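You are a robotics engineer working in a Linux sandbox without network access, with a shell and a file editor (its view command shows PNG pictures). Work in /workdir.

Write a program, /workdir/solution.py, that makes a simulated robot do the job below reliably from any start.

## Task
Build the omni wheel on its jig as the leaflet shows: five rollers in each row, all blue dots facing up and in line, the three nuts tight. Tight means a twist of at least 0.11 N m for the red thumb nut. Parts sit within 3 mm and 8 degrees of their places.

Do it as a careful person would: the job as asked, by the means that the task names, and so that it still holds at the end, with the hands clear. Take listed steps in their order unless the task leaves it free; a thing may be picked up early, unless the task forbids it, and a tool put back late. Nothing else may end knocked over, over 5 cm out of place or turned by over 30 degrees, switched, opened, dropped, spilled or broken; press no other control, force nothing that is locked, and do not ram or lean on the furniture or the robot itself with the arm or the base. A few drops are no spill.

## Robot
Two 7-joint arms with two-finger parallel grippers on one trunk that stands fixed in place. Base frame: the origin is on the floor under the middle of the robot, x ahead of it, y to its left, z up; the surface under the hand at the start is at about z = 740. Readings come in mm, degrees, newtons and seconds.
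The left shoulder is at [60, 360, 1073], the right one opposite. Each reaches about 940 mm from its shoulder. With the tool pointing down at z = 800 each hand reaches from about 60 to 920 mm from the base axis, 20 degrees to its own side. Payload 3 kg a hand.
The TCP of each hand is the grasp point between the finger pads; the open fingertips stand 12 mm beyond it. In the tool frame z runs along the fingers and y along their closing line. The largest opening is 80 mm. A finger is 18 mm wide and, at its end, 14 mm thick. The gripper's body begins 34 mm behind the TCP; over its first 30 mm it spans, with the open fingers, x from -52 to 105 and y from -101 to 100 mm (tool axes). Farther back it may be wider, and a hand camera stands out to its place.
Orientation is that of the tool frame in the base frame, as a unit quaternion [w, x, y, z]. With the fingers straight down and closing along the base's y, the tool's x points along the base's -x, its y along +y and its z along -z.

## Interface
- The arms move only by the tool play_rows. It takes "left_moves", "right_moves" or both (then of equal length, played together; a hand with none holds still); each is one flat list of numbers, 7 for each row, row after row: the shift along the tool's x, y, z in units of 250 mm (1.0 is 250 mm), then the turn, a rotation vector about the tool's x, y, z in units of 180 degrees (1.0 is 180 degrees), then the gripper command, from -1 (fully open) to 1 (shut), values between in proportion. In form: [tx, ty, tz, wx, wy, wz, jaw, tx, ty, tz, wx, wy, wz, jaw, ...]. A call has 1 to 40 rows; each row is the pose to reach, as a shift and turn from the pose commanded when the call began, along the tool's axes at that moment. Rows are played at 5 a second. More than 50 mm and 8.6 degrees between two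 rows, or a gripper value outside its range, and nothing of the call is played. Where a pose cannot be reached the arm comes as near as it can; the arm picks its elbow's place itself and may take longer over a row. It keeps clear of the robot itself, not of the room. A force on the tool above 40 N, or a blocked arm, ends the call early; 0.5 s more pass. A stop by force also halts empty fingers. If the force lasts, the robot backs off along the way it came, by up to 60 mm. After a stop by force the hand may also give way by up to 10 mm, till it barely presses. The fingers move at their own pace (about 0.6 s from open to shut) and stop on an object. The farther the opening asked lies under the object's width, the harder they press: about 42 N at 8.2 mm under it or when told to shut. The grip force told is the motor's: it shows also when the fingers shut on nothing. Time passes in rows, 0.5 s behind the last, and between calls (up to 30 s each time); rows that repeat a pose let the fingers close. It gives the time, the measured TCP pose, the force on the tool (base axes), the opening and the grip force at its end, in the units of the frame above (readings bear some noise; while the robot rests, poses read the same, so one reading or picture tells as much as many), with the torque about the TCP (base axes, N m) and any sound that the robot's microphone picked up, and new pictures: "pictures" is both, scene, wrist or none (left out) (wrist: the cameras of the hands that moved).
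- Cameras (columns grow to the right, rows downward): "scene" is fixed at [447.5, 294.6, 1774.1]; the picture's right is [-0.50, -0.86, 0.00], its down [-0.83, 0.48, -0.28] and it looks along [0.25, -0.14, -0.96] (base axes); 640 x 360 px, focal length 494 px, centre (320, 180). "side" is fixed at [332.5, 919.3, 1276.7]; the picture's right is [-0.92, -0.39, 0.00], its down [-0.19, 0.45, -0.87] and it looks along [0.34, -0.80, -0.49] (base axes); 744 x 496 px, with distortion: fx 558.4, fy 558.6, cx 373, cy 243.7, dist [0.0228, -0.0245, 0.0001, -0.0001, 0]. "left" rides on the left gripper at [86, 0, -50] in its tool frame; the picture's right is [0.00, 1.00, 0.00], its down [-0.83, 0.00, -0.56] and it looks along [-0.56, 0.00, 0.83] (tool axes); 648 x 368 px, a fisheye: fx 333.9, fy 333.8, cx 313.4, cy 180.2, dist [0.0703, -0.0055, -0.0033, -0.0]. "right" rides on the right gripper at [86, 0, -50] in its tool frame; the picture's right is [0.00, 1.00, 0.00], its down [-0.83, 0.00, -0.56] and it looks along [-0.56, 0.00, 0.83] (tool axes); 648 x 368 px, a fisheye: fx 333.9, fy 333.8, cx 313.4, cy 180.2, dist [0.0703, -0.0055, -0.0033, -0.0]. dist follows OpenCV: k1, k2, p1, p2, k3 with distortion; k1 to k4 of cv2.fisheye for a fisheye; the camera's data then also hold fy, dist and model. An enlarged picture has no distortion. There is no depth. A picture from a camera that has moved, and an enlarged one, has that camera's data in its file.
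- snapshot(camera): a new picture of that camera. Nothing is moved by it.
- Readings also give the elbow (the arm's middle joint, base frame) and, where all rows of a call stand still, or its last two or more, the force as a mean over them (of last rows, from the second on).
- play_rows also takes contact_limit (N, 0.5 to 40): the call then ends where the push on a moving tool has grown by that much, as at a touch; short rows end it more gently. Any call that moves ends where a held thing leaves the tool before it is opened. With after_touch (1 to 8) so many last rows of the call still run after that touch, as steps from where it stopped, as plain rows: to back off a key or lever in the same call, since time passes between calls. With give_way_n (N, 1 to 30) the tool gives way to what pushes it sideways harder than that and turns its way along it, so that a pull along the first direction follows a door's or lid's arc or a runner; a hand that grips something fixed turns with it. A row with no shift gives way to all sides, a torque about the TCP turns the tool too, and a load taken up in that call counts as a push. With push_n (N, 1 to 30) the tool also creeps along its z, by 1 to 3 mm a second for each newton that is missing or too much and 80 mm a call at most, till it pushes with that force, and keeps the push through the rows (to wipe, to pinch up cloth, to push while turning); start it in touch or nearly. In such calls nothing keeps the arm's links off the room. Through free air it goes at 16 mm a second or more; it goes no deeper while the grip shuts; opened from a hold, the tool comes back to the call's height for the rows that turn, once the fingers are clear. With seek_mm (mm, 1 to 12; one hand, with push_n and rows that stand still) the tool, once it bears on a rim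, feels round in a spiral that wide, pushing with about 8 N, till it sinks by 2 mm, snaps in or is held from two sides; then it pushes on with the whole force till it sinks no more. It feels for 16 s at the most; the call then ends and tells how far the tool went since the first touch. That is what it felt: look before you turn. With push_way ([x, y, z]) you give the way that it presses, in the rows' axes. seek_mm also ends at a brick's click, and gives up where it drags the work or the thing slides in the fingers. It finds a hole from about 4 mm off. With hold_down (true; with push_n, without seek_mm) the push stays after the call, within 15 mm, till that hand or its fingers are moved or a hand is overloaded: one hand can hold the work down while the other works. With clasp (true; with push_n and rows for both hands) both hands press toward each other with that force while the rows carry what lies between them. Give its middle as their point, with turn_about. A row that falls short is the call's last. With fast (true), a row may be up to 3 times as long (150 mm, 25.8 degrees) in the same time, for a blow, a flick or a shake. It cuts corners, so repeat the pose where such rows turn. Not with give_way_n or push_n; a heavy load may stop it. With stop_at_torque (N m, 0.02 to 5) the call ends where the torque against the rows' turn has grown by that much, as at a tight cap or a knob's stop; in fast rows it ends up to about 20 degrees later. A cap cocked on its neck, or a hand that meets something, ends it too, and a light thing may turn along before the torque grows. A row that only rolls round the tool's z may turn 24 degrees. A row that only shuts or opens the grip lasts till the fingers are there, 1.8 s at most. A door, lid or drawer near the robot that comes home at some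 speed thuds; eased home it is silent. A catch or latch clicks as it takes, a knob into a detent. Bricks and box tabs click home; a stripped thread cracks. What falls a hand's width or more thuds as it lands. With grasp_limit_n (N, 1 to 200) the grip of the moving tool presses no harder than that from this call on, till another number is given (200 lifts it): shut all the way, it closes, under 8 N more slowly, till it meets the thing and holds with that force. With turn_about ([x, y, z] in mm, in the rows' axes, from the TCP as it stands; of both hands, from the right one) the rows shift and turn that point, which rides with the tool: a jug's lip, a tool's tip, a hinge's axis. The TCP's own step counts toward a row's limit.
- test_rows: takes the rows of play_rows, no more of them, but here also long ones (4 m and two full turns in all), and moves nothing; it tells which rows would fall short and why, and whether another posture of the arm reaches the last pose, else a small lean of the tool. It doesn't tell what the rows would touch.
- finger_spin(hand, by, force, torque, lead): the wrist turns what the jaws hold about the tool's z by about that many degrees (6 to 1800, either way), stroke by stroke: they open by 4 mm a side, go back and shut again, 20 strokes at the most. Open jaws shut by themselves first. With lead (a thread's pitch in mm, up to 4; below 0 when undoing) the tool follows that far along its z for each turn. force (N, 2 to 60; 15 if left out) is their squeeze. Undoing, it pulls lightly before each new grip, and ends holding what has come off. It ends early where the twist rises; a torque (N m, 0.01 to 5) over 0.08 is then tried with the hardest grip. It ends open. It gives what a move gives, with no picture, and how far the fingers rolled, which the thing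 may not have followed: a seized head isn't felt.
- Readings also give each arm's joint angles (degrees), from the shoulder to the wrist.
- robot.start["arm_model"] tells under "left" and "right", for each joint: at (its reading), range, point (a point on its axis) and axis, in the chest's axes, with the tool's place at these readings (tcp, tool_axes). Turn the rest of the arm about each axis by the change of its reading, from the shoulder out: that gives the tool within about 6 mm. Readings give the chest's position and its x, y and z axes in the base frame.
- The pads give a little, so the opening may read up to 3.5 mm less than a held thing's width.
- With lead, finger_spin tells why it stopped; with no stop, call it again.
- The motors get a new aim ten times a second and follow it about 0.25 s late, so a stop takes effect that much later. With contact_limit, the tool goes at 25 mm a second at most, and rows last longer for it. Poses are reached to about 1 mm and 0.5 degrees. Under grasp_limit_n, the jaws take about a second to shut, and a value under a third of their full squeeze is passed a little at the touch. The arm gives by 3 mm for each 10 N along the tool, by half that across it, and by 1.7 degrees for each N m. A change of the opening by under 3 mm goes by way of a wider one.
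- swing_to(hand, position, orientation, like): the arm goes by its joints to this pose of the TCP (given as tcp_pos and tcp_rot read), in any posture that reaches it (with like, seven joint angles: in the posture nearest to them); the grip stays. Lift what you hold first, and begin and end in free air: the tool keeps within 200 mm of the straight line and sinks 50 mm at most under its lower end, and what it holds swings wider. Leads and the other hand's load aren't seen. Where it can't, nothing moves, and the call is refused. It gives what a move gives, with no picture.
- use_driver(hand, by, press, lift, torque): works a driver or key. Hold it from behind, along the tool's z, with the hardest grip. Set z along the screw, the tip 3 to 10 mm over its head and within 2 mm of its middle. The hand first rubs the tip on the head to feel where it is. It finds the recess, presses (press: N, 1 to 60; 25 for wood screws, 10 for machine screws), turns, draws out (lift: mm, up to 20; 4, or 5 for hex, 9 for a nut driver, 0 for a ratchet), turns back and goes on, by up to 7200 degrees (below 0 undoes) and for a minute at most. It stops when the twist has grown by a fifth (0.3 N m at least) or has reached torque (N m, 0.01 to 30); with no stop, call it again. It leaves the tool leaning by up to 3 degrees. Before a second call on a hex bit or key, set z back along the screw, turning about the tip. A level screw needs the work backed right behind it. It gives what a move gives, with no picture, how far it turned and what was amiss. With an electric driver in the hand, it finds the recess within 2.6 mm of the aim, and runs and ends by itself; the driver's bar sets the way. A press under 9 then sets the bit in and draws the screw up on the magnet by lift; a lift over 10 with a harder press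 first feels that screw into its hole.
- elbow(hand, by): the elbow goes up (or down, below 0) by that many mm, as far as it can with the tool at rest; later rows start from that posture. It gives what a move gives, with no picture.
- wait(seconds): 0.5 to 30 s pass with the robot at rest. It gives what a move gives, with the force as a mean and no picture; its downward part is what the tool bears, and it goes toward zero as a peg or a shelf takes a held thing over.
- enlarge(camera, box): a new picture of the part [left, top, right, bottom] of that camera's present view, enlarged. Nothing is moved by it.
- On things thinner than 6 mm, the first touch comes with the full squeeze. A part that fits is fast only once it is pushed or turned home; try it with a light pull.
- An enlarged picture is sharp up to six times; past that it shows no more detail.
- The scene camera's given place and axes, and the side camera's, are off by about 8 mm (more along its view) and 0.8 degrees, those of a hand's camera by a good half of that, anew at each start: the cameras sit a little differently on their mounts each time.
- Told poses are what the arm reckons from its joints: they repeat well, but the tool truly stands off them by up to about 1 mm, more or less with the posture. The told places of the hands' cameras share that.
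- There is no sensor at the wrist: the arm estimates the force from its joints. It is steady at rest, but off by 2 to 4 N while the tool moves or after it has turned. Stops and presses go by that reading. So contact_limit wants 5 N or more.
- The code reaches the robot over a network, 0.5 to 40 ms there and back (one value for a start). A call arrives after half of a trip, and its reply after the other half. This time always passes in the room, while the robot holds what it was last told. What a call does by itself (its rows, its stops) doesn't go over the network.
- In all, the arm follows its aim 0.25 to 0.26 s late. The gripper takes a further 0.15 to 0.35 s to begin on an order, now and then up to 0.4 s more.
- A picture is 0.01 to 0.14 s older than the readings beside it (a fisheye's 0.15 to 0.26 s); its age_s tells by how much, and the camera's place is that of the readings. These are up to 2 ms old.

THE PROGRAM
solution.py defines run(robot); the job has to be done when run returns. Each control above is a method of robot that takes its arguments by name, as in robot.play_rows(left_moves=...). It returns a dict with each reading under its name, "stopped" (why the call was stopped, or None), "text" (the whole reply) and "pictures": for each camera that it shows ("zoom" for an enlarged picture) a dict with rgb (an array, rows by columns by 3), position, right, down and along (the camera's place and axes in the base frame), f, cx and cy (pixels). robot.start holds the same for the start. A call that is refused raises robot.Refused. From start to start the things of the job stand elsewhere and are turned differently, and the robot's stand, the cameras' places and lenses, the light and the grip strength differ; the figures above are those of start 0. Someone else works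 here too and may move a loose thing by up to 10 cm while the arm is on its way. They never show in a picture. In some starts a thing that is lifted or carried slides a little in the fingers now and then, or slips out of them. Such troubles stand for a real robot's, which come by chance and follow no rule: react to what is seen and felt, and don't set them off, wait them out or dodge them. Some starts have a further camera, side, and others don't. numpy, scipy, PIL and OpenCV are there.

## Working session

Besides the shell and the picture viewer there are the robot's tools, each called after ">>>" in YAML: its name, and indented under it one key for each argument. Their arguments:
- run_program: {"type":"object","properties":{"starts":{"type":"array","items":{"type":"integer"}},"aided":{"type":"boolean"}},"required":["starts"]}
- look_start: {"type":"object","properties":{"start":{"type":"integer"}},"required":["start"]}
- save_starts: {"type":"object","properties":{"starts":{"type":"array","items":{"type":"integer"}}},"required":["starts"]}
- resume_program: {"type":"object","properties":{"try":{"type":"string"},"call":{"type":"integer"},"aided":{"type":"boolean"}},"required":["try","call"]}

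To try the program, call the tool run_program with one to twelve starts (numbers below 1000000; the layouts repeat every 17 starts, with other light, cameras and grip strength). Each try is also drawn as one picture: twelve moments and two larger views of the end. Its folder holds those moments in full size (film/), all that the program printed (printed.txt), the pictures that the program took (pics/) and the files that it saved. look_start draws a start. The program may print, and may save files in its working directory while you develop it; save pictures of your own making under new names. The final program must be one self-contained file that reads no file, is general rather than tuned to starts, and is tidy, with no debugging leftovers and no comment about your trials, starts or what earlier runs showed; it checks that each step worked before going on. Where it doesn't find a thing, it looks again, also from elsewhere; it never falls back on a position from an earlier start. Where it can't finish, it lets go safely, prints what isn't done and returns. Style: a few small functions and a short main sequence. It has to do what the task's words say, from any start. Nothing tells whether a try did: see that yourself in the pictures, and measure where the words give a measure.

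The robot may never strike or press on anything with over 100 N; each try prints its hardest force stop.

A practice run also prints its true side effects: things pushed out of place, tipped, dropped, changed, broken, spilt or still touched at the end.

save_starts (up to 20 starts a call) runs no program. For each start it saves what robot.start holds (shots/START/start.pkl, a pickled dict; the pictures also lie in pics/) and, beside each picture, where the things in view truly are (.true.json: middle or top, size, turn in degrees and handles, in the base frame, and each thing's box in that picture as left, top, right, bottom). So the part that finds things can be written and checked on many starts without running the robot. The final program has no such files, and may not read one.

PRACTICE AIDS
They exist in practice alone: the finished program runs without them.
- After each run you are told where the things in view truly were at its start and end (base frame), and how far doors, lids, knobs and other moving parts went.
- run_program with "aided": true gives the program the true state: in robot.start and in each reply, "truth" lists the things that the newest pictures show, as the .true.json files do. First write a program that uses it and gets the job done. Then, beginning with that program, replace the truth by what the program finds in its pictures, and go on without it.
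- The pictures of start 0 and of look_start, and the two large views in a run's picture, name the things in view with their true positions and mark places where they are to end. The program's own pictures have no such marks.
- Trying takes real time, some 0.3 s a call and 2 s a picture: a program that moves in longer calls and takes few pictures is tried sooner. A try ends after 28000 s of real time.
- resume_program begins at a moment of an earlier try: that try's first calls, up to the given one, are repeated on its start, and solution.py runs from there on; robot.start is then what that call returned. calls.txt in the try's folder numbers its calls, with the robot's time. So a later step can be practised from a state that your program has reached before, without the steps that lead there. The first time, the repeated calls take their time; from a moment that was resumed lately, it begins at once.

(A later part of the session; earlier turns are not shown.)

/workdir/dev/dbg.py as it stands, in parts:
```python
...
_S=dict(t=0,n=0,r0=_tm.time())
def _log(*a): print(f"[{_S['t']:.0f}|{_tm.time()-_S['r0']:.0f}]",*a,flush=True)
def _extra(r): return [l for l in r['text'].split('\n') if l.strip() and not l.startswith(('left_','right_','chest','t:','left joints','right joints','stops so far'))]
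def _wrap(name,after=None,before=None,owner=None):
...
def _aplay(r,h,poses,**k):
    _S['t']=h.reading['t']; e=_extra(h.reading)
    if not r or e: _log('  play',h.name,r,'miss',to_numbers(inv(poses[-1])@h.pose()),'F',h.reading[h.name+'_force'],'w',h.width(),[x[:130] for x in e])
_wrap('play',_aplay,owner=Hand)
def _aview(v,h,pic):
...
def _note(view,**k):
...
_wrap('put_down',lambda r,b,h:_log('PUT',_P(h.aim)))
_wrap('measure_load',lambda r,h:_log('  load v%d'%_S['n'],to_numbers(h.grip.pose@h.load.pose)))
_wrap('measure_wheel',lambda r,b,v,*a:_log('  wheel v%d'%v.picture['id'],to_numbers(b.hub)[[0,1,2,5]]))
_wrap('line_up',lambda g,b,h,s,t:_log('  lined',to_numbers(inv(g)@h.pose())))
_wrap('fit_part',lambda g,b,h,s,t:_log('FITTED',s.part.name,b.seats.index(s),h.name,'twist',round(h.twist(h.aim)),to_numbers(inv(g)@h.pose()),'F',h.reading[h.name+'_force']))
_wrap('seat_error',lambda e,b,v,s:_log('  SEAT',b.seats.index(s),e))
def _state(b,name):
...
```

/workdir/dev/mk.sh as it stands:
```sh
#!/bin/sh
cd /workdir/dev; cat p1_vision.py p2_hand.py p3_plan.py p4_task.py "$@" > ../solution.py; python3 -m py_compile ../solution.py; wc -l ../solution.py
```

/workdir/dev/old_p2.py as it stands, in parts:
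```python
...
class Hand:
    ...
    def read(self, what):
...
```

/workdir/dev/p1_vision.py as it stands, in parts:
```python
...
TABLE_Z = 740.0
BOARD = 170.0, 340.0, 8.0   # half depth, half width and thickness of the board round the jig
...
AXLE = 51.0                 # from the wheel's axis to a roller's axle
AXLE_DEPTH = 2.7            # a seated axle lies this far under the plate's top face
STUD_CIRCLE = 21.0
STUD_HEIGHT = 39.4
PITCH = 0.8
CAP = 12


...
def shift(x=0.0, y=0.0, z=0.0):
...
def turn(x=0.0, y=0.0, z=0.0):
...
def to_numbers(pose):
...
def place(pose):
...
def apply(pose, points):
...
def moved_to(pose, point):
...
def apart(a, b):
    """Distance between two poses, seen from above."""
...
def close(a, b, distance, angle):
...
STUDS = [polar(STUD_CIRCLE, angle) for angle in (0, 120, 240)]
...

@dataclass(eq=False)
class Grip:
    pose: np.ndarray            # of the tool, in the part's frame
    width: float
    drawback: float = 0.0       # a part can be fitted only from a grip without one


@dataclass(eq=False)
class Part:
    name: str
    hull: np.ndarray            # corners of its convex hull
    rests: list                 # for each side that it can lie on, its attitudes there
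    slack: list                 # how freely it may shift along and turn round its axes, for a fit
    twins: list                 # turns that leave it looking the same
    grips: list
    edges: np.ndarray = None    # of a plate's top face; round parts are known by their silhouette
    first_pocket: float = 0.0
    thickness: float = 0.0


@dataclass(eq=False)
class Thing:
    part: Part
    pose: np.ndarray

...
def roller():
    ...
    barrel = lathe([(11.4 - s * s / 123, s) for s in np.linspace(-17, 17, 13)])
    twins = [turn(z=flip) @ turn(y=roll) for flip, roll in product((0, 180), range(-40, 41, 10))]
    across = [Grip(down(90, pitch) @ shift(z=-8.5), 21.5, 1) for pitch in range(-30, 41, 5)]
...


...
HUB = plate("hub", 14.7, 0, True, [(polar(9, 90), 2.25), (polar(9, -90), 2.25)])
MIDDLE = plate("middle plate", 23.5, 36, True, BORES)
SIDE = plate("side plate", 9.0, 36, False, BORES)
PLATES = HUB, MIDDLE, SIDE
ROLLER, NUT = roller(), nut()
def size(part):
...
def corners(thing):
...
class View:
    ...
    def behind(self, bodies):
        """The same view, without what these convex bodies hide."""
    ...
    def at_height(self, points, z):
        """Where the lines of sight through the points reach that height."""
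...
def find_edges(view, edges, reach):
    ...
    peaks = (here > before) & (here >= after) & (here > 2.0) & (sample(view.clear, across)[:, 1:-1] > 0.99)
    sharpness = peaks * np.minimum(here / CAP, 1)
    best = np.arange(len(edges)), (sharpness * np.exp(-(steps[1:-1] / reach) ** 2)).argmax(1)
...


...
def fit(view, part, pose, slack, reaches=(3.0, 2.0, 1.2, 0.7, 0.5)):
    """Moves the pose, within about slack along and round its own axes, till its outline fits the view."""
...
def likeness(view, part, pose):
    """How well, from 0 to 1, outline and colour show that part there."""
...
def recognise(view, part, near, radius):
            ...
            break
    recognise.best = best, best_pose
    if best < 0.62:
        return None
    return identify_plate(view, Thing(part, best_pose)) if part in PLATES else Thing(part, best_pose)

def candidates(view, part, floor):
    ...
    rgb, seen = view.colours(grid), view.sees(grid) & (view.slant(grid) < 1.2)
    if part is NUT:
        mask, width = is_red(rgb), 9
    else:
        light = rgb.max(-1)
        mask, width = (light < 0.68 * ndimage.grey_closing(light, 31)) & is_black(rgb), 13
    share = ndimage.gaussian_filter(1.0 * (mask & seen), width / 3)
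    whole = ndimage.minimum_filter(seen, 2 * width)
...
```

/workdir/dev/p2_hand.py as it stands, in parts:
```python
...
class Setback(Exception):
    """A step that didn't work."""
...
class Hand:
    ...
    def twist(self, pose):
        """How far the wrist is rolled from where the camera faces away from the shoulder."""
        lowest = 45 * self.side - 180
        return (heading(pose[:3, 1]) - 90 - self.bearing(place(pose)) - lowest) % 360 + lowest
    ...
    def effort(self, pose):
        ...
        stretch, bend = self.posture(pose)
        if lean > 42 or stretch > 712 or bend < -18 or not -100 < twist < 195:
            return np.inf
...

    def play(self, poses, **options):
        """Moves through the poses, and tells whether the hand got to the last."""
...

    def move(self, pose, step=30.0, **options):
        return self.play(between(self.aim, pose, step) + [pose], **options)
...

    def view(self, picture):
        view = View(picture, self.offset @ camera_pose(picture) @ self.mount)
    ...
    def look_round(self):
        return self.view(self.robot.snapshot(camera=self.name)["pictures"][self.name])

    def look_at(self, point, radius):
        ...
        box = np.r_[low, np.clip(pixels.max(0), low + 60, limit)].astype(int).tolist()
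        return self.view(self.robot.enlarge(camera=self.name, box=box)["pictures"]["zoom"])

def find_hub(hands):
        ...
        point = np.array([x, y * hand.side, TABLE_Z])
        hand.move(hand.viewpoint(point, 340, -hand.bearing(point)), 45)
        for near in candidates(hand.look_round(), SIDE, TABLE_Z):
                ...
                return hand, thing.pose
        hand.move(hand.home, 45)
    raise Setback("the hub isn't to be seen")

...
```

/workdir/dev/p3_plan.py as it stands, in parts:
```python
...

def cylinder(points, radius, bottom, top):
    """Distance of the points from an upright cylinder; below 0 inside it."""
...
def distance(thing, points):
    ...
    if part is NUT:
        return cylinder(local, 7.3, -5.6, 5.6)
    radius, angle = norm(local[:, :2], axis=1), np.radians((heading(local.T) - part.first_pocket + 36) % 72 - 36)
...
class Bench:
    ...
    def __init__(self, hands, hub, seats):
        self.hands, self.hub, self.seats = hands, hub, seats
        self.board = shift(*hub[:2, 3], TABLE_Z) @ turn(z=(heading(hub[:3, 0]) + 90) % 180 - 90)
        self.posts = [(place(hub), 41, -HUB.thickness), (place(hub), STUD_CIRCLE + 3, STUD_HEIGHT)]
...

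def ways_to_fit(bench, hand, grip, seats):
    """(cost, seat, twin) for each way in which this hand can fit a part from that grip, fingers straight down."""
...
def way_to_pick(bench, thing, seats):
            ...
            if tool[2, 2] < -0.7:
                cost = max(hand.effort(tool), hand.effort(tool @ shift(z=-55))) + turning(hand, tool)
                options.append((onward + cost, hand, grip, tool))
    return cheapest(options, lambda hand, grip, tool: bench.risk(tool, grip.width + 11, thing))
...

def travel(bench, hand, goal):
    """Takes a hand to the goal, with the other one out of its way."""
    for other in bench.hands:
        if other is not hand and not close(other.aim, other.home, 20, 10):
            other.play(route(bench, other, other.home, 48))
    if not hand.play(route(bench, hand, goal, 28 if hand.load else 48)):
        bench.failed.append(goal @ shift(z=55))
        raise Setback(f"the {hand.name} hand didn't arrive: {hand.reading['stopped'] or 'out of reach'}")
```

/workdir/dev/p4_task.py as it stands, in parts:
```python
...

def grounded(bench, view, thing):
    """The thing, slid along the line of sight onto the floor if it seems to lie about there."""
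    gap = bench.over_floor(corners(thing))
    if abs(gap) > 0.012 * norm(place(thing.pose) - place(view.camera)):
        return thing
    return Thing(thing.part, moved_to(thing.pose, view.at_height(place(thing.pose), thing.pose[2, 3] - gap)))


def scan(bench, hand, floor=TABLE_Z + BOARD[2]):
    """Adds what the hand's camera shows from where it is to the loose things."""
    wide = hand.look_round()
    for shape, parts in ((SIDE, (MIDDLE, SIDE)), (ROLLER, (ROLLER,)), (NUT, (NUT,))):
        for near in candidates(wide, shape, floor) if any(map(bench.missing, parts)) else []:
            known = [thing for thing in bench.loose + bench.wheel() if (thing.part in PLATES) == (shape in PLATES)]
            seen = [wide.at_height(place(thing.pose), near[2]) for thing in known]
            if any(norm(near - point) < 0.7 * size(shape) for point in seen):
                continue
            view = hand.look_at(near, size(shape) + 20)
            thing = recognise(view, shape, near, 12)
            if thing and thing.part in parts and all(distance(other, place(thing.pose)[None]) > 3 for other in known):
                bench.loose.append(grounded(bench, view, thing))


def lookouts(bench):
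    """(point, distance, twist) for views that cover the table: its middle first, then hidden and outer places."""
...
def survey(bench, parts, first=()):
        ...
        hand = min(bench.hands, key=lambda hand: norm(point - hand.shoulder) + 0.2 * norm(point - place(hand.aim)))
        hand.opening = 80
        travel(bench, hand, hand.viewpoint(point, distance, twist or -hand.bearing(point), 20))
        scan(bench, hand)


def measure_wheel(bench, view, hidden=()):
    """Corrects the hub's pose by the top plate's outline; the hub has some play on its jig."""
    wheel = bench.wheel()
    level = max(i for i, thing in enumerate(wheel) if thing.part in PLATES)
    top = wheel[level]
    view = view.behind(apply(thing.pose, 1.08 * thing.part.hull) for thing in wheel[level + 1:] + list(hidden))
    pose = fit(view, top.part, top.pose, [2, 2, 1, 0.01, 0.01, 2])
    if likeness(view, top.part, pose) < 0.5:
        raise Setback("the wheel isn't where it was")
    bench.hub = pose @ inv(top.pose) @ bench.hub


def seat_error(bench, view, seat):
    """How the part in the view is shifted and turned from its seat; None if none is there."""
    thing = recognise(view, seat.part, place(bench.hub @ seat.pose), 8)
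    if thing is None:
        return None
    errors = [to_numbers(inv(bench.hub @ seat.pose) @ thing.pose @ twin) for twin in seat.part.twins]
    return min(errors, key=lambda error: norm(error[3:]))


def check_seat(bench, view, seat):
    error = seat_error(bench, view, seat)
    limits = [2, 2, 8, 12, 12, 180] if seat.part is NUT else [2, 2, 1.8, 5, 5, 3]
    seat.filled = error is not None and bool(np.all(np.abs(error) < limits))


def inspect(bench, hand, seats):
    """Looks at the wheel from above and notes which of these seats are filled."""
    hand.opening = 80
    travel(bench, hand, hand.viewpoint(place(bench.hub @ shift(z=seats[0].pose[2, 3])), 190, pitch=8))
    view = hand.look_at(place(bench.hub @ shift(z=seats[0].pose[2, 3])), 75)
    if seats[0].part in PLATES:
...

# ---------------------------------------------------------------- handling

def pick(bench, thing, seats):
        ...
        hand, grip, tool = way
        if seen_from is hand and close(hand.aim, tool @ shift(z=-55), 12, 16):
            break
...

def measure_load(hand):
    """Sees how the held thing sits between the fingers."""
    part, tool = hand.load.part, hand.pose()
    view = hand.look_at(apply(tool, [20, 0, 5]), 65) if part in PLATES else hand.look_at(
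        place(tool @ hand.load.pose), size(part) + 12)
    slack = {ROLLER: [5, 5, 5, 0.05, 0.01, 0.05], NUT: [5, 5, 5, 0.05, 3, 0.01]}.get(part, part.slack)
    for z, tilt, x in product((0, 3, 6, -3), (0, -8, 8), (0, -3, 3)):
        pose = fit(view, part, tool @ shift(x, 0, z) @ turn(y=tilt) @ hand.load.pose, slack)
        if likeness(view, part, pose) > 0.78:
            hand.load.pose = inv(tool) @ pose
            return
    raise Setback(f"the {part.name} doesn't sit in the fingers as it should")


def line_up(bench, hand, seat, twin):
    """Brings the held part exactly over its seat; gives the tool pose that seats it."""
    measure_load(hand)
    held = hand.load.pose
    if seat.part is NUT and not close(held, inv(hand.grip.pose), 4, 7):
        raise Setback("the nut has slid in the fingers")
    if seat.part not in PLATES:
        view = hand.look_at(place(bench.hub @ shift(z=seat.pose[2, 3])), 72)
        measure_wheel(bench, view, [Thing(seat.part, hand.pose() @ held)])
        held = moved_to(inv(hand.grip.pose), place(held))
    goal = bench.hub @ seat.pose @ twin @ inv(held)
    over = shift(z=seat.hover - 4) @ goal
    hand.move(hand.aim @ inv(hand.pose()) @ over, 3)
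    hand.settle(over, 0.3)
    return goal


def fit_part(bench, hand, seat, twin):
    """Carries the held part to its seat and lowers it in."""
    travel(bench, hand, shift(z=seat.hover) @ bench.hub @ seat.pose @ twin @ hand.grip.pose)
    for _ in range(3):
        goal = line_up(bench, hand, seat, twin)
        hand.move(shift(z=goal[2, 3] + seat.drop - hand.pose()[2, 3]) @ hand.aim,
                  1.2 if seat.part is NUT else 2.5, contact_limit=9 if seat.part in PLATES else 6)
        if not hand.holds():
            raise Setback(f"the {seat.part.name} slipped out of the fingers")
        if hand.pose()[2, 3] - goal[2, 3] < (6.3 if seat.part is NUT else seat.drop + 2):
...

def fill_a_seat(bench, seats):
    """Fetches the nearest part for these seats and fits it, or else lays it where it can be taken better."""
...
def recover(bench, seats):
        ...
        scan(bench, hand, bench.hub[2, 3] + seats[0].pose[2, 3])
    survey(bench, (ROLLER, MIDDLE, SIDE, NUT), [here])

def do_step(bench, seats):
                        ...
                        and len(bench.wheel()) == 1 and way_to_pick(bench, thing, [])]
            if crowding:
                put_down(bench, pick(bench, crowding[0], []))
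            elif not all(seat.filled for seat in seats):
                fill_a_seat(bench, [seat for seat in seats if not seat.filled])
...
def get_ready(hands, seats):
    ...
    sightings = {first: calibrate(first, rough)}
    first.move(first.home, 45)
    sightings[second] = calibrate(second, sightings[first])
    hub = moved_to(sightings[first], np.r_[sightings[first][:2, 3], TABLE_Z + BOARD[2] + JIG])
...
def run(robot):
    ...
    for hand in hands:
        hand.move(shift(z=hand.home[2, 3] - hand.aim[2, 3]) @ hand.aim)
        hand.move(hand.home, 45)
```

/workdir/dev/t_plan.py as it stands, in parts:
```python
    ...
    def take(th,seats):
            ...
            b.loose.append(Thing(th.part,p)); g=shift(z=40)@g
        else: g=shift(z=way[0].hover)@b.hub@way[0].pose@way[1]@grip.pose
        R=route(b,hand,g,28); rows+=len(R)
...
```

View /tmp/a.png

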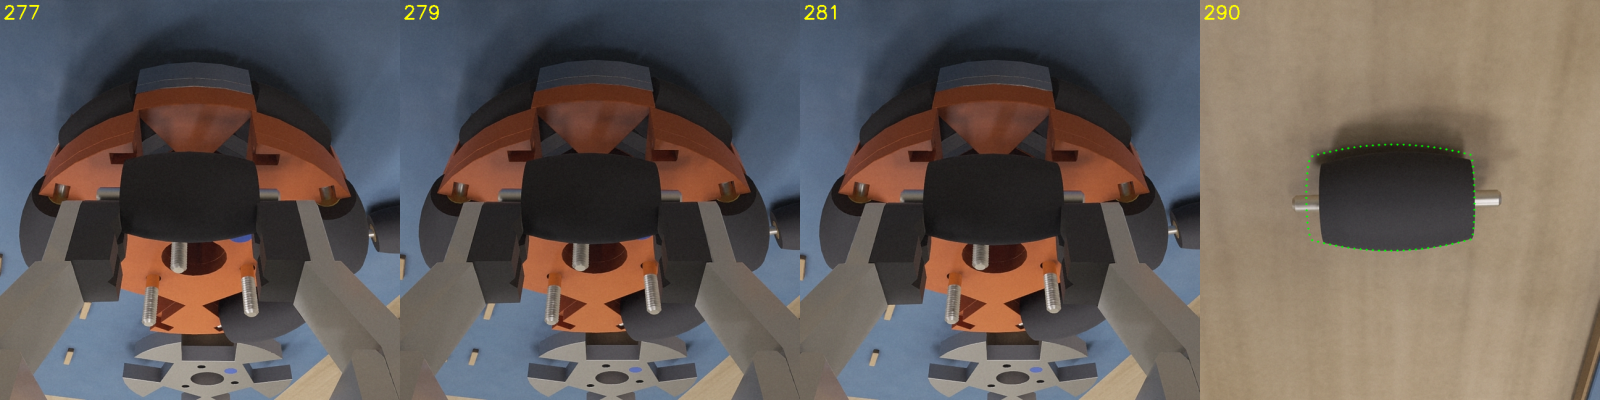

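```bash
cd /workdir/dev; python3 -c "
import pickle,numpy as np
s=pickle.load(open('/workdir/shots/0/start.pkl','rb'))
for h in ('left','right'): print(h,np.round(s['arm_model'][h]['range']).tolist(), np.round(s['arm_model'][h]['axis'],1).tolist())
"; grep -E 'Trying|play' ../runs/010_start11/printed.txt | uniq -c | cut -c1-150|head; cat x2.py | sed -n 35,60p; grep -n -A3 -i 'spin' ../runs/009_start0/printed.txt | cut -c1-420 | head -24
```

```text
left [[-164.0, 164.0], [-99.0, 99.0], [-164.0, 164.0], [6.0, 174.0], [-164.0, 164.0], [-33.0, 179.0], [-209.0, 119.0]] [[0.0, 0.0, -1.0], [-0.2, 1.0, 0.0], [0.5, 0.1, -0.9], [-0.2, 1.0, -0.0], [-0.9, -0.1, 0.5], [-0.2, 1.0, 0.0], [0.0, -0.0, 1.0]]
right [[-164.0, 164.0], [-99.0, 99.0], [-164.0, 164.0], [6.0, 174.0], [-164.0, 164.0], [-33.0, 179.0], [-209.0, 119.0]] [[0.0, 0.0, 1.0], [-0.5, 0.9, 0.0], [0.3, 0.2, 0.9], [-0.6, 0.8, 0.0], [0.7, 0.5, -0.5], [-0.6, 0.8, -0.0], [0.0, 0.0, -1.0]]
      1 Trying again: there is no room to grip the nut.
      1 Trying again: the roller is no longer there.
      1 Trying again: a roller has left its seat.
      1 [285|668]   play left False miss [-2.97 -1.   -7.44  0.02 -0.12  0.14] F [-1.5, -2.5, 12.0] w 33.0 []
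      1 [288|686]   play left False miss [ 2.5   0.76  6.73 -0.09  0.2  -0.3 ] F [0.1, -1.1, 2.0] w 33.0 []
      1 [291|694]   play left False miss [-1.61  0.11 -4.92 -0.   -0.19 -0.06] F [-1.1, 0.1, 0.1] w 33.0 ["stopped in row 6 (left hand): the force on 
     22 Trying again: the wheel isn't where it was.
    H.set_fingers(0,grasp_limit_n=20); show(H,'shut')
    H.move(shift(z=100)@H.aim,15)
    seat=top@shift(*STUDS[k])@shift(z=5.5); g=shift(*place(seat))@down(heading(place(seat)-H.shoulder))@shift(z=-8.5)
    H.move(shift(z=40)@g); H.move(shift(z=12)@g,10); H.play([H.aim]*2)
    v=H.look_at(apply(H.pose(),[0,0,10]),20); p=fit([v],NUT,v.tool@shift(z=8.5),[3,3,3,3,3,.01]); keep(n+'_held',v,[(NUT,p)]); held=inv(v.tool)@p; print('held',to_numbers(held),agreement(v,NUT,p))
    g=shift(*(place(seat)-place(g@held)))@g
    H.settle(shift(z=12)@g); show(H,'above'); print(to_numbers(inv(g)@H.pose()))
    H.move(shift(z=-10)@H.aim,1,contact_limit=5); show(H,'on'); print(to_numbers(inv(g)@H.pose()))
    v=H.look_at(apply(H.pose(),[0,0,10]),20); keep(n+'_on',v,[(NUT,v.tool@held)])
    H.play([H.aim],grasp_limit_n=200)
    for i in range(4):
        H.reading=H.robot.finger_spin(hand=H.name,by=1800,lead=0.8,torque=torque); H.aim=H.pose(); show(H,'spin'); print(to_numbers(inv(g)@H.pose()),H.read('joint angles'),[k for k in H.reading if not k.startswith(('left','right'))])
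        H.opening=float(H.read('gripper_width'))
        v=H.look_at(apply(H.pose(),[0,0,10]),20); p=fit([v],NUT,v.tool@held,[3,3,3,3,3,.01]); keep(n+f'_spin{i}',v,[(NUT,p)]); print('nut',place(inv(seat)@p))
        if H.reading['stopped']: break
    H.move(shift(z=80)@H.aim,15)
def run(robot):
    R=Hand(robot,'right'); L=Hand(robot,'left')
    print(R.eye[:3,3],L.eye[:3,3])
    park=lambda H:H.move(shift(330,420*H.side,1020)@down(),45)
    park(L)
    hubR=calibrate0(R,shift(675,130,778.6)); park(R)
    hubL=calibrate0(L,shift(675,130,778.6))
    plate_job(L,MIDDLE,shift(747,320,785.5),hubL@shift(z=23.5),1); park(L)
    top=plate_job(R,SIDE,shift(747,-60,771),hubR@shift(z=32.5),5.5); park(R)
    nut_job(L,shift(703,230,753.5),-106,hubL@shift(z=32.5),1,0.18)
75:spin left t 213.4 aim [664.1 148.2 831.7] err [-0.  0.  0.  0.  0. -0.] F [ 3.  -1.2 -0.7] T [ 0.67  0.49 -0.33] w 21.9 0.0  ['fingers rolled: 1120.0', 'strokes: 7']
76-[  -0.27   -0.34   -4.3    -0.1    -0.59 -139.51] [ -17.4   43.7   40.3  104.6  -38.9   46.3 -196.6] ['stopped', 'text', 't', 'chest position', 'chest axes', 'fingers rolled', 'strokes', 'truth', 'pictures']
77-nut [ 0.09 -0.53  3.02]
78:spin left t 274.8 aim [663.  147.8 832.7] err [ 0.  0.  0. -0.  0. -0.] F [ 2.1 -2.  -0.5] T [ 0.57  0.39 -0.21] w 21.9 0.1  ['fingers rolled: 900.0', 'strokes: 6']
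79-[   0.63   -1.08   -5.3     0.19   -1.53 -138.33] [ -19.2   44.6   42.6  104.8  -42.2   47.  -195.6] ['stopped', 'text', 't', 'chest position', 'chest axes', 'fingers rolled', 'strokes', 'truth', 'pictures']
80-nut [-2.58  3.22  2.19]
81:spin left t 335.9 aim [663.2 147.5 832.5] err [ 0.  0. -0. -0.  0. -0.] F [ 2.7 -1.1 -0.6] T [ 0.64  0.47 -0.3 ] w 21.9 0.1  ['fingers rolled: 900.0', 'strokes: 6']
82-[   0.35   -1.3    -5.1     0.41   -2.01 -136.67] [ -19.6   44.9   43.1  104.9  -43.3   47.  -196.4] ['stopped', 'text', 't', 'chest position', 'chest axes', 'fingers rolled', 'strokes', 'truth', 'pictures']
83-nut [ 0.05 -1.17  5.29]
84:spin left t 396.9 aim [663.9 148.8 832.1] err [ 0.  0. -0.  0. -0.  0.] F [ 3.7 -1.3 -0.1] T [ 0.51  0.53 -0.33] w 21.3 0.2  ['fingers rolled: 720.0', 'strokes: 7']
85-[   0.11    0.16   -4.7     0.11   -1.95 -135.49] [ -20.2   45.3   43.7  104.6  -43.7   47.6 -197.6] ['stopped', 'text', 't', 'chest position', 'chest axes', 'fingers rolled', 'strokes', 'truth', 'pictures']
86-nut [-0.32  1.09  4.09]
```

```bash
cd /workdir/dev; python3 - <<'E'
s=open('p1_vision.py').read()
s=s.replace("CAP = 12\n","").replace("here / CAP","here / 12").replace("    recognise.best = best, best_pose\n    if best < 0.62:\n","    if best < (0.6 if part in PLATES else 0.74):\n")
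s=s.replace("product((0, 180), range(-40, 41, 10))]","product((0, 180), range(-40, 41, 5))]")
s=s.replace("AXLE_DEPTH = 2.7 ","AXLE_DEPTH = 2.4 ")
open('p1_vision.py','w').write(s)

s=open('p2_hand.py').read()
s=s.replace("lowest = 45 * self.side - 180","lowest = -45 * self.side - 180").replace("not -100 < twist < 195","not -190 < twist < 100")
old=s[s.index("    def play(self"):s.index("    def move(self")]
s=s.replace(old,'''    def call(self, control, **arguments):
        try:
            return getattr(self.robot, control)(**arguments)
        except self.robot.Refused as refusal:
            raise Setback(f"{control} was refused: {refusal}") from refusal

    def play(self, poses, **options):
        """Moves through the poses, and tells whether the hand got to the last."""
        for first in range(0, len(poses), 40):
            batch = poses[first:first + 40]
            rows = [[*to_numbers(inv(self.aim) @ pose) / np.repeat([250, 180], 3), 1 - self.opening / 40]
                    for pose in batch]
            self.reading = self.call("play_rows", **{f"{self.name}_moves": np.ravel(rows).tolist()}, **options)
            if self.reading["stopped"] or "out of reach" in self.reading["text"]:
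                self.aim = self.pose()
                return False
            self.aim = batch[-1]
        return True

    def swing(self, pose):
        """Rises, and goes to a high pose by the joints, which also brings the arm back into its usual posture."""
        if self.aim[2, 3] < TABLE_Z + 180:
            self.move(self.within_reach(shift(z=TABLE_Z + 185 - self.aim[2, 3]) @ self.aim, 712), 45)
        own = inv(self.offset) @ pose
        usual = [-self.side * self.bearing(place(pose)), 20, 0, 110, 0, 50, self.side * self.twist(pose)]
        self.reading = self.call("swing_to", hand=self.name, position=place(own).tolist(), like=np.array(usual).tolist(),
                                 orientation=np.roll(Rotation.from_matrix(own[:3, :3]).as_quat(), 1).tolist())
        self.aim = pose

''')
s=s.replace('self.robot.snapshot(camera=self.name)','self.call("snapshot", camera=self.name)').replace('self.robot.enlarge(camera=self.name, box=box)','self.call("enlarge", camera=self.name, box=box)')
s=s.replace("        hand.move(hand.home, 45)\n    raise","        hand.swing(hand.home)\n    raise").replace("hand.move(hand.viewpoint(point, 340, -hand.bearing(point)), 45)","hand.swing(hand.viewpoint(point, 340, -hand.bearing(point)))")
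open('p2_hand.py','w').write(s)
E
grep -h -A0 'out of reach' ../runs/010_start5/printed.txt | head -1 | cut -c1-400; grep -rh 'out of reach' ../runs/00[2-9]*/printed.txt | head -2 | cut -c1-700;  grep -rh 'force on the tool changed' ../runs/00[2-9]*/printed.txt | head -1 | cut -c1-700
```

```text
[425|839]   play left False miss [20.27 13.25  9.97 -2.39 -1.5  17.42] F [1.0, 1.6, 0.2] w 80.0 ['left hand out of reach, approached as far as the arm can: row 11 (row 11: joint 1 at its end (1 is at the shoulder); short by 6.0 ']
SHORT [-10.94135994  11.           5.07724627] ['left hand out of reach, approached as far as the arm can: row 12 (row 12: the arm is stretched; short by 16.0 mm and 1.0 degrees)', "left joints allow a turn about the tool's z of: [230.0, -100.0]"]
cal right t 4.5 aim [686.1 110.4 917.1] err [ 0.  0. -0. -0. -0.  0.] F [-0.6  2.  -0.5] T [-0.02  0.11 -0.03] w 79.9 0.0  ['right hand out of reach, approached as far as the arm can: row 1 (row 1: the arm is stretched; short by 7.0 mm and 2.0 degrees)', "right joints allow a turn about the tool's z of: [50.0, -280.0]"]
in right t 45.2 aim [635.5 100.1 798.4] err [ 0.  0.  0. -0.  0. -0.] F [ 1.1 -0.5  3.2] T [-0.03  0.03 -0.01] w 32.9 20.2 stopped in row 5 (right hand): the force on the tool changed by as much as was asked; the commanded pose now lies on the row's line, as far along as the tool got ["right joints allow a turn about the tool's z of: [130.0, -230.0]", "stopped in row 5 (right hand): the force on the tool changed by as much as was asked; the commanded pose now lies on the row's line, as far along as the tool got"]
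```

```bash
cd /workdir/dev; python3 - <<'E'
s=open('p2_hand.py').read()
s=s.replace('''            if self.reading["stopped"] or "out of reach" in self.reading["text"]:
                self.aim = self.pose()
                return False
            self.aim = batch[-1]
''','''            self.aim = batch[-1]
            if self.reading["stopped"] or "out of reach" in self.reading["text"]:
                reached = moved_to(self.aim, place(self.pose()))
                self.aim = reached if close(reached, self.pose(), 1, 1) else self.pose()
                return False
''')
s=s.replace('''    def view(self, picture):''','''    def spin(self, **options):
        """Turns what is between the fingers, stroke by stroke; gives the reason if it ended early."""
        self.reading = self.call("finger_spin", hand=self.name, lead=PITCH, **options)
        self.aim, self.opening, self.load = self.pose(), self.width(), None
        return self.reading["stopped"]

    def view(self, picture):''')
open('p2_hand.py','w').write(s)

s=open('p3_plan.py').read()
old=s[s.index("@dataclass"):s.index("def cylinder")]
s=s.replace(old,'''@dataclass(eq=False)
class Seat:
    part: Part
    pose: np.ndarray            # in the hub's frame
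    entry: float                # the part is lined up this far over its seat
    release: float              # and lowered to this height
    filled: bool = False
    tight: bool = False


def wheel_steps():
    """The leaflet's steps, each with the seats that it fills."""
    def row(z, first):
        return [Seat(ROLLER, turn(z=first + 72 * i) @ shift(AXLE, 0, z - AXLE_DEPTH), 15, 0) for i in range(5)]

    top = MIDDLE.thickness + SIDE.thickness
    return {"lower rollers": row(0, HUB.first_pocket),
            "middle plate": [Seat(MIDDLE, shift(z=MIDDLE.thickness), STUD_HEIGHT + 3, 0.3)],
            "upper rollers": row(MIDDLE.thickness, MIDDLE.first_pocket),
            "side plate": [Seat(SIDE, shift(z=top), STUD_HEIGHT - MIDDLE.thickness + 3, 6.8)],
            "nuts": [Seat(NUT, shift(*stud) @ shift(z=top + 5.5), 10, 3.5) for stud in STUDS]}


''')
s=s.replace("cylinder(local, 7.3, -5.6, 5.6)","cylinder(local, 7.4, -5.5, 5.5)")
s=s.replace('''        self.hands, self.hub, self.seats = hands, hub, seats
''','''        self.hands, self.seats = hands, seats
        self.jig = self.hub = hub   # the hub has a little play on its jig
''')
old=s[s.index("def travel"):]
s=s.replace(old,'''def travel(bench, hand, goal):
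    """Takes a hand to the goal, with the other one out of its way."""
    for other in bench.hands:
        if other is not hand and not close(other.aim, other.home, 20, 10):
            other.swing(other.home)
    step = 28 if hand.load else 48
    if hand.play(route(bench, hand, goal, step)):
        return
    if not hand.reading["stopped"]:
        hand.swing(hand.home)
        if hand.play(route(bench, hand, goal, step)):
            return
    bench.failed.append(goal @ shift(z=55))
    raise Setback(f"the {hand.name} hand didn't arrive: {hand.reading['stopped'] or 'out of reach'}")
''')
s=s.replace('''                cost = max(hand.effort(tool), hand.effort(tool @ shift(z=-55))) + turning(hand, tool)
                options.append((onward + cost, hand, grip, tool))''','''                over = tool @ shift(z=-55)
                cost = max(hand.effort(tool), hand.effort(over)) + turning(hand, tool) - 3 * is_at(hand, over)
                options.append((onward + cost, hand, grip, tool))''')
s=s.replace('''def ways_to_fit''','''def is_at(hand, pose):
    return apart(hand.aim, pose) < 12 and close(hand.aim, pose, 12, 16)


def ways_to_fit''')
open('p3_plan.py','w').write(s)

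s=open('p4_task.py').read()
def sub(a,b,new):
    global s
    s=s.replace(s[s.index(a):s.index(b)],new)
sub("def grounded","def lookouts",'''def grounded(bench, view, thing):
    """The thing, slid along the line of sight onto the floor unless it clearly lies higher."""
    gap = bench.over_floor(corners(thing))
    if gap > 0.2 * norm(place(thing.pose) - place(view.camera)) / size(thing.part):
        return thing
    return Thing(thing.part, moved_to(thing.pose, view.at_height(place(thing.pose), thing.pose[2, 3] - gap)))


def scan(bench, hand, floor=TABLE_Z + BOARD[2]):
    """Adds what the hand's camera shows from where it is to the loose things."""
    wide = hand.look_round()
    for shape, parts in ((SIDE, (MIDDLE, SIDE)), (ROLLER, (ROLLER,)), (NUT, (NUT,))):
        for near in candidates(wide, shape, floor) if any(map(bench.missing, parts)) else []:
            sight = np.linspace(near, wide.at_height(near, near[2] + 30), 7)
            if bench.room(sight) < (2 if shape is NUT else 7):
                continue
            view = hand.look_at(near, size(shape) + 20)
            thing = recognise(view, shape, near, 12)
            if thing and thing.part in parts and bench.room(place(thing.pose)[None]) > 3:
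                bench.loose.append(grounded(bench, view, thing))


''')
sub("def measure_wheel","# ---------------------------------------------------------------- handling",'''def measure_wheel(bench, view, hidden=()):
    """Corrects the hub's pose by the top plate's outline, if that shows well."""
    wheel = bench.wheel()
    level = max(i for i, thing in enumerate(wheel) if thing.part in PLATES)
    part, on_hub = wheel[level].part, inv(bench.hub) @ wheel[level].pose
    view = view.behind(apply(thing.pose, 1.08 * thing.part.hull) for thing in wheel[level + 1:] + list(hidden))
    pose = fit(view, part, bench.jig @ on_hub, [2, 2, 1, 0.01, 0.01, 2])
    if likeness(view, part, pose) > 0.45:
        bench.hub = pose @ inv(on_hub)


def check_seat(bench, hand, seat):
    """Looks whether a seat is filled; gives how far its part stands over it."""
    part, goal = seat.part, bench.hub @ seat.pose
    view = hand.look_at(place(goal), size(part) + 14)
    poses = [fit(view, part, goal @ shift(z=z), [1, 1, 1, 0.5, 0.5, 1], (2, 1.2, 0.7, 0.5)) for z in (0, 3, 6)]
    pose = max(poses, key=lambda pose: likeness(view, part, pose))
    height = pose[2, 3] - goal[2, 3]
    seat.filled = likeness(view, part, pose) > 0.5 and apart(pose, goal) < 2.2 and (height < 2 or part is NUT)
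    return height


def inspect(bench, hand, seats):
    """Looks at the wheel from above and notes which of these seats are filled."""
    middle = place(bench.hub @ shift(z=seats[0].pose[2, 3]))
    hand.opening = 80
    travel(bench, hand, hand.viewpoint(middle, 190, pitch=8))
    for seat in seats:
        check_seat(bench, hand, seat)


''')
s=s.replace("if seen_from is hand and close(hand.aim, tool @ shift(z=-55), 12, 16):","if seen_from is hand and is_at(hand, tool @ shift(z=-55)):")
sub("def measure_load","def fill_a_seat",'''def measure_load(hand):
    """Sees how the held thing sits between the fingers."""
    part, tool = hand.load.part, hand.pose()
    view = hand.look_at(apply(tool, [20, 0, 5]), 65) if part in PLATES else hand.look_at(
        place(tool @ hand.load.pose), size(part) + 12)
    slack = {ROLLER: [3, 3, 3, 0.5, 0.01, 0.5], NUT: [3, 3, 3, 0.05, 1, 0.01]}.get(part, part.slack)
    for z, tilt, x in product((0, 3, 6, -3), (0, -8, 8), (0, -3, 3)):
        pose = fit(view, part, tool @ shift(x, 0, z) @ turn(y=tilt) @ hand.load.pose, slack)
        if likeness(view, part, pose) > 0.65:
            hand.load.pose = inv(tool) @ pose
            return
    raise Setback(f"the {part.name} doesn't sit in the fingers as it should")


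def line_up(bench, hand, seat, twin):
    """Brings the held part exactly over its seat; gives the tool pose that seats it."""
    measure_load(hand)
    held = hand.load.pose
    if seat.part is NUT and not close(held, inv(hand.grip.pose), 4, 7):
        raise Setback("the nut has slid in the fingers")
    if seat.part not in PLATES:
        view = hand.look_at(place(bench.hub @ shift(z=seat.pose[2, 3])), 72)
        measure_wheel(bench, view, [Thing(seat.part, hand.pose() @ held)])
        held = moved_to(inv(hand.grip.pose), place(held))
    goal = bench.hub @ seat.pose @ twin @ inv(held)
    if not hand.move(hand.aim @ inv(hand.pose()) @ shift(z=seat.entry) @ goal, 5, contact_limit=10):
        raise Setback(f"something is in the way of the {seat.part.name}")
    hand.settle(shift(z=seat.entry) @ goal, 0.35)
    return goal


def fit_part(bench, hand, seat, twin):
    """Carries the held part to its seat and lowers it in."""
    over = shift(z=47) @ bench.hub @ seat.pose @ twin @ hand.grip.pose
    travel(bench, hand, over)
    for _ in range(3):
        goal = line_up(bench, hand, seat, twin)
        hand.move(shift(z=goal[2, 3] + seat.release - hand.pose()[2, 3]) @ hand.aim,
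                  1.2 if seat.part is NUT else 2.5, contact_limit=9 if seat.part in PLATES else 7)
        if not hand.holds():
            raise Setback(f"the {seat.part.name} slipped out of the fingers")
        if hand.pose()[2, 3] - goal[2, 3] < seat.release + 3:
            return goal
        hand.move(over, 8)
    raise Setback(f"the {seat.part.name} doesn't go in")


def screw_down(bench, seat):
    """Spins a nut that stands on its stud till it is tight."""
    grip = NUT.grips[0]
    hand = min(bench.hands, key=lambda hand: norm(place(bench.hub) - hand.shoulder))
    for _ in range(8):
        facing = moved_to(turn(z=hand.bearing(place(bench.hub))), place(bench.hub @ seat.pose)) @ grip.pose
        hand.opening = grip.width + 9
        travel(bench, hand, shift(z=40) @ facing)
        measure_wheel(bench, hand.look_at(place(bench.hub @ shift(z=seat.pose[2, 3])), 72))
        height = check_seat(bench, hand, seat)
        if not seat.filled:
            raise Setback("the nut has come off its stud")
        tool = moved_to(facing, place(bench.hub @ seat.pose @ shift(z=max(0, height - 1)) @ grip.pose))
        hand.move(tool, 5, contact_limit=9)
        hand.settle(tool, 0.35)
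        reason = hand.spin(by=1800, force=20, torque=TIGHT)
        if reason and "twist" in reason and check_seat(bench, hand, seat) < 2:
            seat.tight = True
            return
    raise Setback("the nut doesn't get tight")


''')
s=s.replace('''    if part is NUT:
        screw_down(bench, hand, seat)
    let_go(hand)
    check_seat(bench, hand.look_at(place(bench.hub @ seat.pose), size(part) + 14), seat)
''','''    if part is NUT:
        hand.set_fingers(0, grasp_limit_n=200)
        hand.spin(by=360, force=20)
    let_go(hand)
    check_seat(bench, hand, seat)
''')
s=s.replace("    survey(bench, (ROLLER, MIDDLE, SIDE, NUT), [here])","    survey(bench, [seats[0].part], [here])")
s=s.replace('''            if crowding:
                put_down(bench, pick(bench, crowding[0], []))
''','''            slack = [seat for seat in seats if seat.part is NUT and seat.filled and not seat.tight]
            if crowding:
                put_down(bench, pick(bench, crowding[0], []))
            elif slack:
                screw_down(bench, slack[0])
''')
s=s.replace('''        hand.opening = 80
        hand.move(hand.home, 45)
    first''','''        hand.swing(hand.home)
    first''').replace("    first.move(first.home, 45)\n","    first.swing(first.home)\n    second.swing(second.viewpoint(place(rough), 300))\n")
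s=s.replace('''        hand.move(shift(z=hand.home[2, 3] - hand.aim[2, 3]) @ hand.aim)
        hand.move(hand.home, 45)''','''        hand.swing(hand.home)''')
open('p4_task.py','w').write(s)
s=open('p1_vision.py').read()
s=s.replace("PITCH = 0.8\n","PITCH = 0.8\nTIGHT = 0.17                # N m\n")
open('p1_vision.py','w').write(s)

s=open('dbg.py').read()
s=s.replace('''def _log(*a): print(f"[{_S['t']:.0f}|{_tm.time()-_S['r0']:.0f}]",*a,flush=True)''','''_print=print
def _log(*a):
    with open('log.txt','a') as f: _print(f"[{_S['t']:.0f}|{_tm.time()-_S['r0']:.0f}]",*a,file=f)
class _Abort(Exception): pass
def print(*a):
    _print(f"[{_S['t']:.0f}]",*a,flush=True); _log(*a); _S['bad']=_S.get('bad',0)+1
    if _S['bad']>8: raise _Abort()
_run=run
def run(robot):
    try: _run(robot)
    except _Abort: _print('aborted')''')
s=s.replace("if l.strip() and not l.startswith(('left_','right_','chest','t:','left joints','right joints','stops so far'))]","if l.strip() and not l.startswith(('left_','right_','chest','t:','left joints','right joints','stops so far','truth'))]")
s=s.replace("    _S['t']=h.reading['t']; e=_extra(h.reading)\n","    _S['t']=h.reading['t']; e=_extra(h.reading)\n    if _S['t']>2200: raise _Abort()\n")
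s=s.replace("[x[:130] for x in e]","[x.replace('the force on the tool changed by as much as was asked; the commanded pose now lies on the row','').replace(\"'s line, as far along as the tool got\",'contact')[:160] for x in e]")
s=s.replace("_wrap('seat_error',lambda e,b,v,s:_log('  SEAT',b.seats.index(s),e))",'''def _alike(r,v,part,pose): _S['like']=(round(float(r),2),v,part,pose)
_wrap('likeness',_alike)
def _last():
    l,v,part,pose=_S['like']; _note(v,kind='fit',part=part.name,found=(part.name,pose)); return 'v%d %.2f'%(v.picture['id'],l)
_wrap('check_seat',lambda e,b,h,s:_log('  SEAT',b.seats.index(s),s.filled,_last(),to_numbers(inv(b.hub@s.pose)@_S['like'][3])))
def _aswing(r,h,p):
    t=_S['t']; _S['t']=h.reading['t']; _log('  swing',h.name,'%.1fs'%(_S['t']-t),to_numbers(inv(p)@h.pose()),h.reading[h.name+'_joint angles'],[x[:100] for x in _extra(h.reading)])
_wrap('swing',_aswing,owner=Hand)
def _bspin(h,**k): _S['pre']=h.pose()
def _aspin(r,h,**k):
    _S['t']=h.reading['t']; _log('SPIN',h.name,k,'moved',to_numbers(inv(_S['pre'])@h.pose()),'w',h.width(),'F',h.reading[h.name+'_force'],'stopped:',r,_extra(h.reading))
_wrap('spin',_aspin,_bspin,owner=Hand)''')
s=s.replace("_log('  load v%d'%_S['n'],","_log('  load',_last(),").replace("_log('  wheel v%d'%v.picture['id'],to_numbers(b.hub)[[0,1,2,5]])","_log('  wheel',_last(),to_numbers(inv(b.jig)@b.hub)[[0,1,2,5]])")
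open('dbg.py','w').write(s)
E
cat > only_nuts.py <<'E'
_ws=wheel_steps
def wheel_steps():
    return {k:v for k,v in _ws().items() if 'rollers' not in k}
E
sed -i 's/way\[0\].hover/47/' t_plan.py; OMP_NUM_THREADS=1 python3 t_plan.py; sh mk.sh dbg.py only_nuts.py
```

```text
0 Ln(700,38)>(456,175) Ln(703,230)>(366,0) Lr/5 Lr Lr Rr Lr/5 Lm Lr Lr Lr Lr Lr Rs Ln Lng2/30(493,344)>(456,-0) Ln Ln rows 552 3s
1 Ln(644,114)>(456,-75) Lr/20!17 Lr/10 Lr Lr Rr Lm Lr Lr Rr Lr Rr Rs Rng8/20(828,-2)>(456,75) Ln Rn Ln rows 499 3s
2 Ln(749,90)>(426,25) Rn(750,-27)>(426,-150) Lrg4/15(824,19)>(416,175) Lr Lr Rr Lr Rr Lm Lr Lr Lr Rr Rr Rs Ln Ln Rn rows 563 3s
3 Rng13/10(804,-57)>(506,-175) Ln(652,62)>(476,200) Rrg1/30!12(844,20)>(436,-200) Rr Lr Lr Lr Rr Lm Lr[twist] Lr Lr Lr Rr Rs Rn Ln Rn rows 561 3s
4 Rn(717,-168)>(456,-200) Rr Rr/20 Rr Rr Rr Lm Lr Rr[twist] Rr Lr Lr Rs Rn[twist] Rn Rn rows 487 2s
5 Lr/15 Rr Rr/15!18 Rr Lr Lm Lr Rr Rr Rr Lr Rs Rn Ln Ln rows 457 2s
6 Rn(594,6)>(456,25) Ln(580,102)>(426,100) Lr/15!5 Lr Lr Rr/35 Lr Lm Lr Lr Lr Lr Rr Rs Rn Ln Ln rows 484 3s
7 Ln(631,135)>(456,0) Lr/5 Rr/5 Rr Lr Lr Lm Lr Rr Rr Lr Rr Rs Ln Rn Ln rows 441 2s
8 Ln(759,139)>(456,0) Lr/5 Lr/5 Lr Lr/20 Lr[twist] Lm Lr Lr Lr Rr Lr Rs Ln Ln Ln rows 479 2s
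9 Rrg7(784,-217)>(416,0) Rr Rr Rr Rr/30 Rr Rm Rr Rr Rr Lr Rr Rs Rn Rn Rn rows 502 3s
10 Rr Rr Lr Rr Rr Lm Rr[twist] Rr Rr Rr Lr Rs Ln Rn Ln rows 444 2s
11 Lng32/20!10(700,85)>(456,0) Rrg5/14(814,-32)>(416,75) Rr/25 Rr Lr Lr Lr Lm Rr Lr Lr Rr Lr Rs Ln Ln Ln rows 529 4s
12 Rr Rr Rr Lr Lr Lm Rr Rr Rr Lr Lr Rs Ln Rn Rn rows 435 2s
13 Rr Rrg11/21(817,-9)>(446,-50)[twist] Rr/5 Lr Rr Lr Lm Rr Rr Rr Lr Rr Rs Ln Rn Rng19(495,-365)>(456,0) Rn rows 514 3s
14 Rn(617,-24)>(456,0) Lrg7(763,172)>(446,75) Lr/20 Lr Rr Lr Lr Lm Lr Lr Rr Rr Lr Rs Rng13/10(786,-23)>(456,75) Ln Ln Rn rows 549 3s
15 Rr Rr Rr Rr Lr Lm Rr Lr Rr Rr Lr Rs Lng8/20(821,51)>(456,-125) Rn Ln Rn rows 483 3s
16 Rr Lr Rr Rr Lr Lm Rr Rr Lr Lr Lr Rs Rng13/10(812,-71)>(456,75) Rn Rn Rn rows 474 3s
1239 ../solution.py
```

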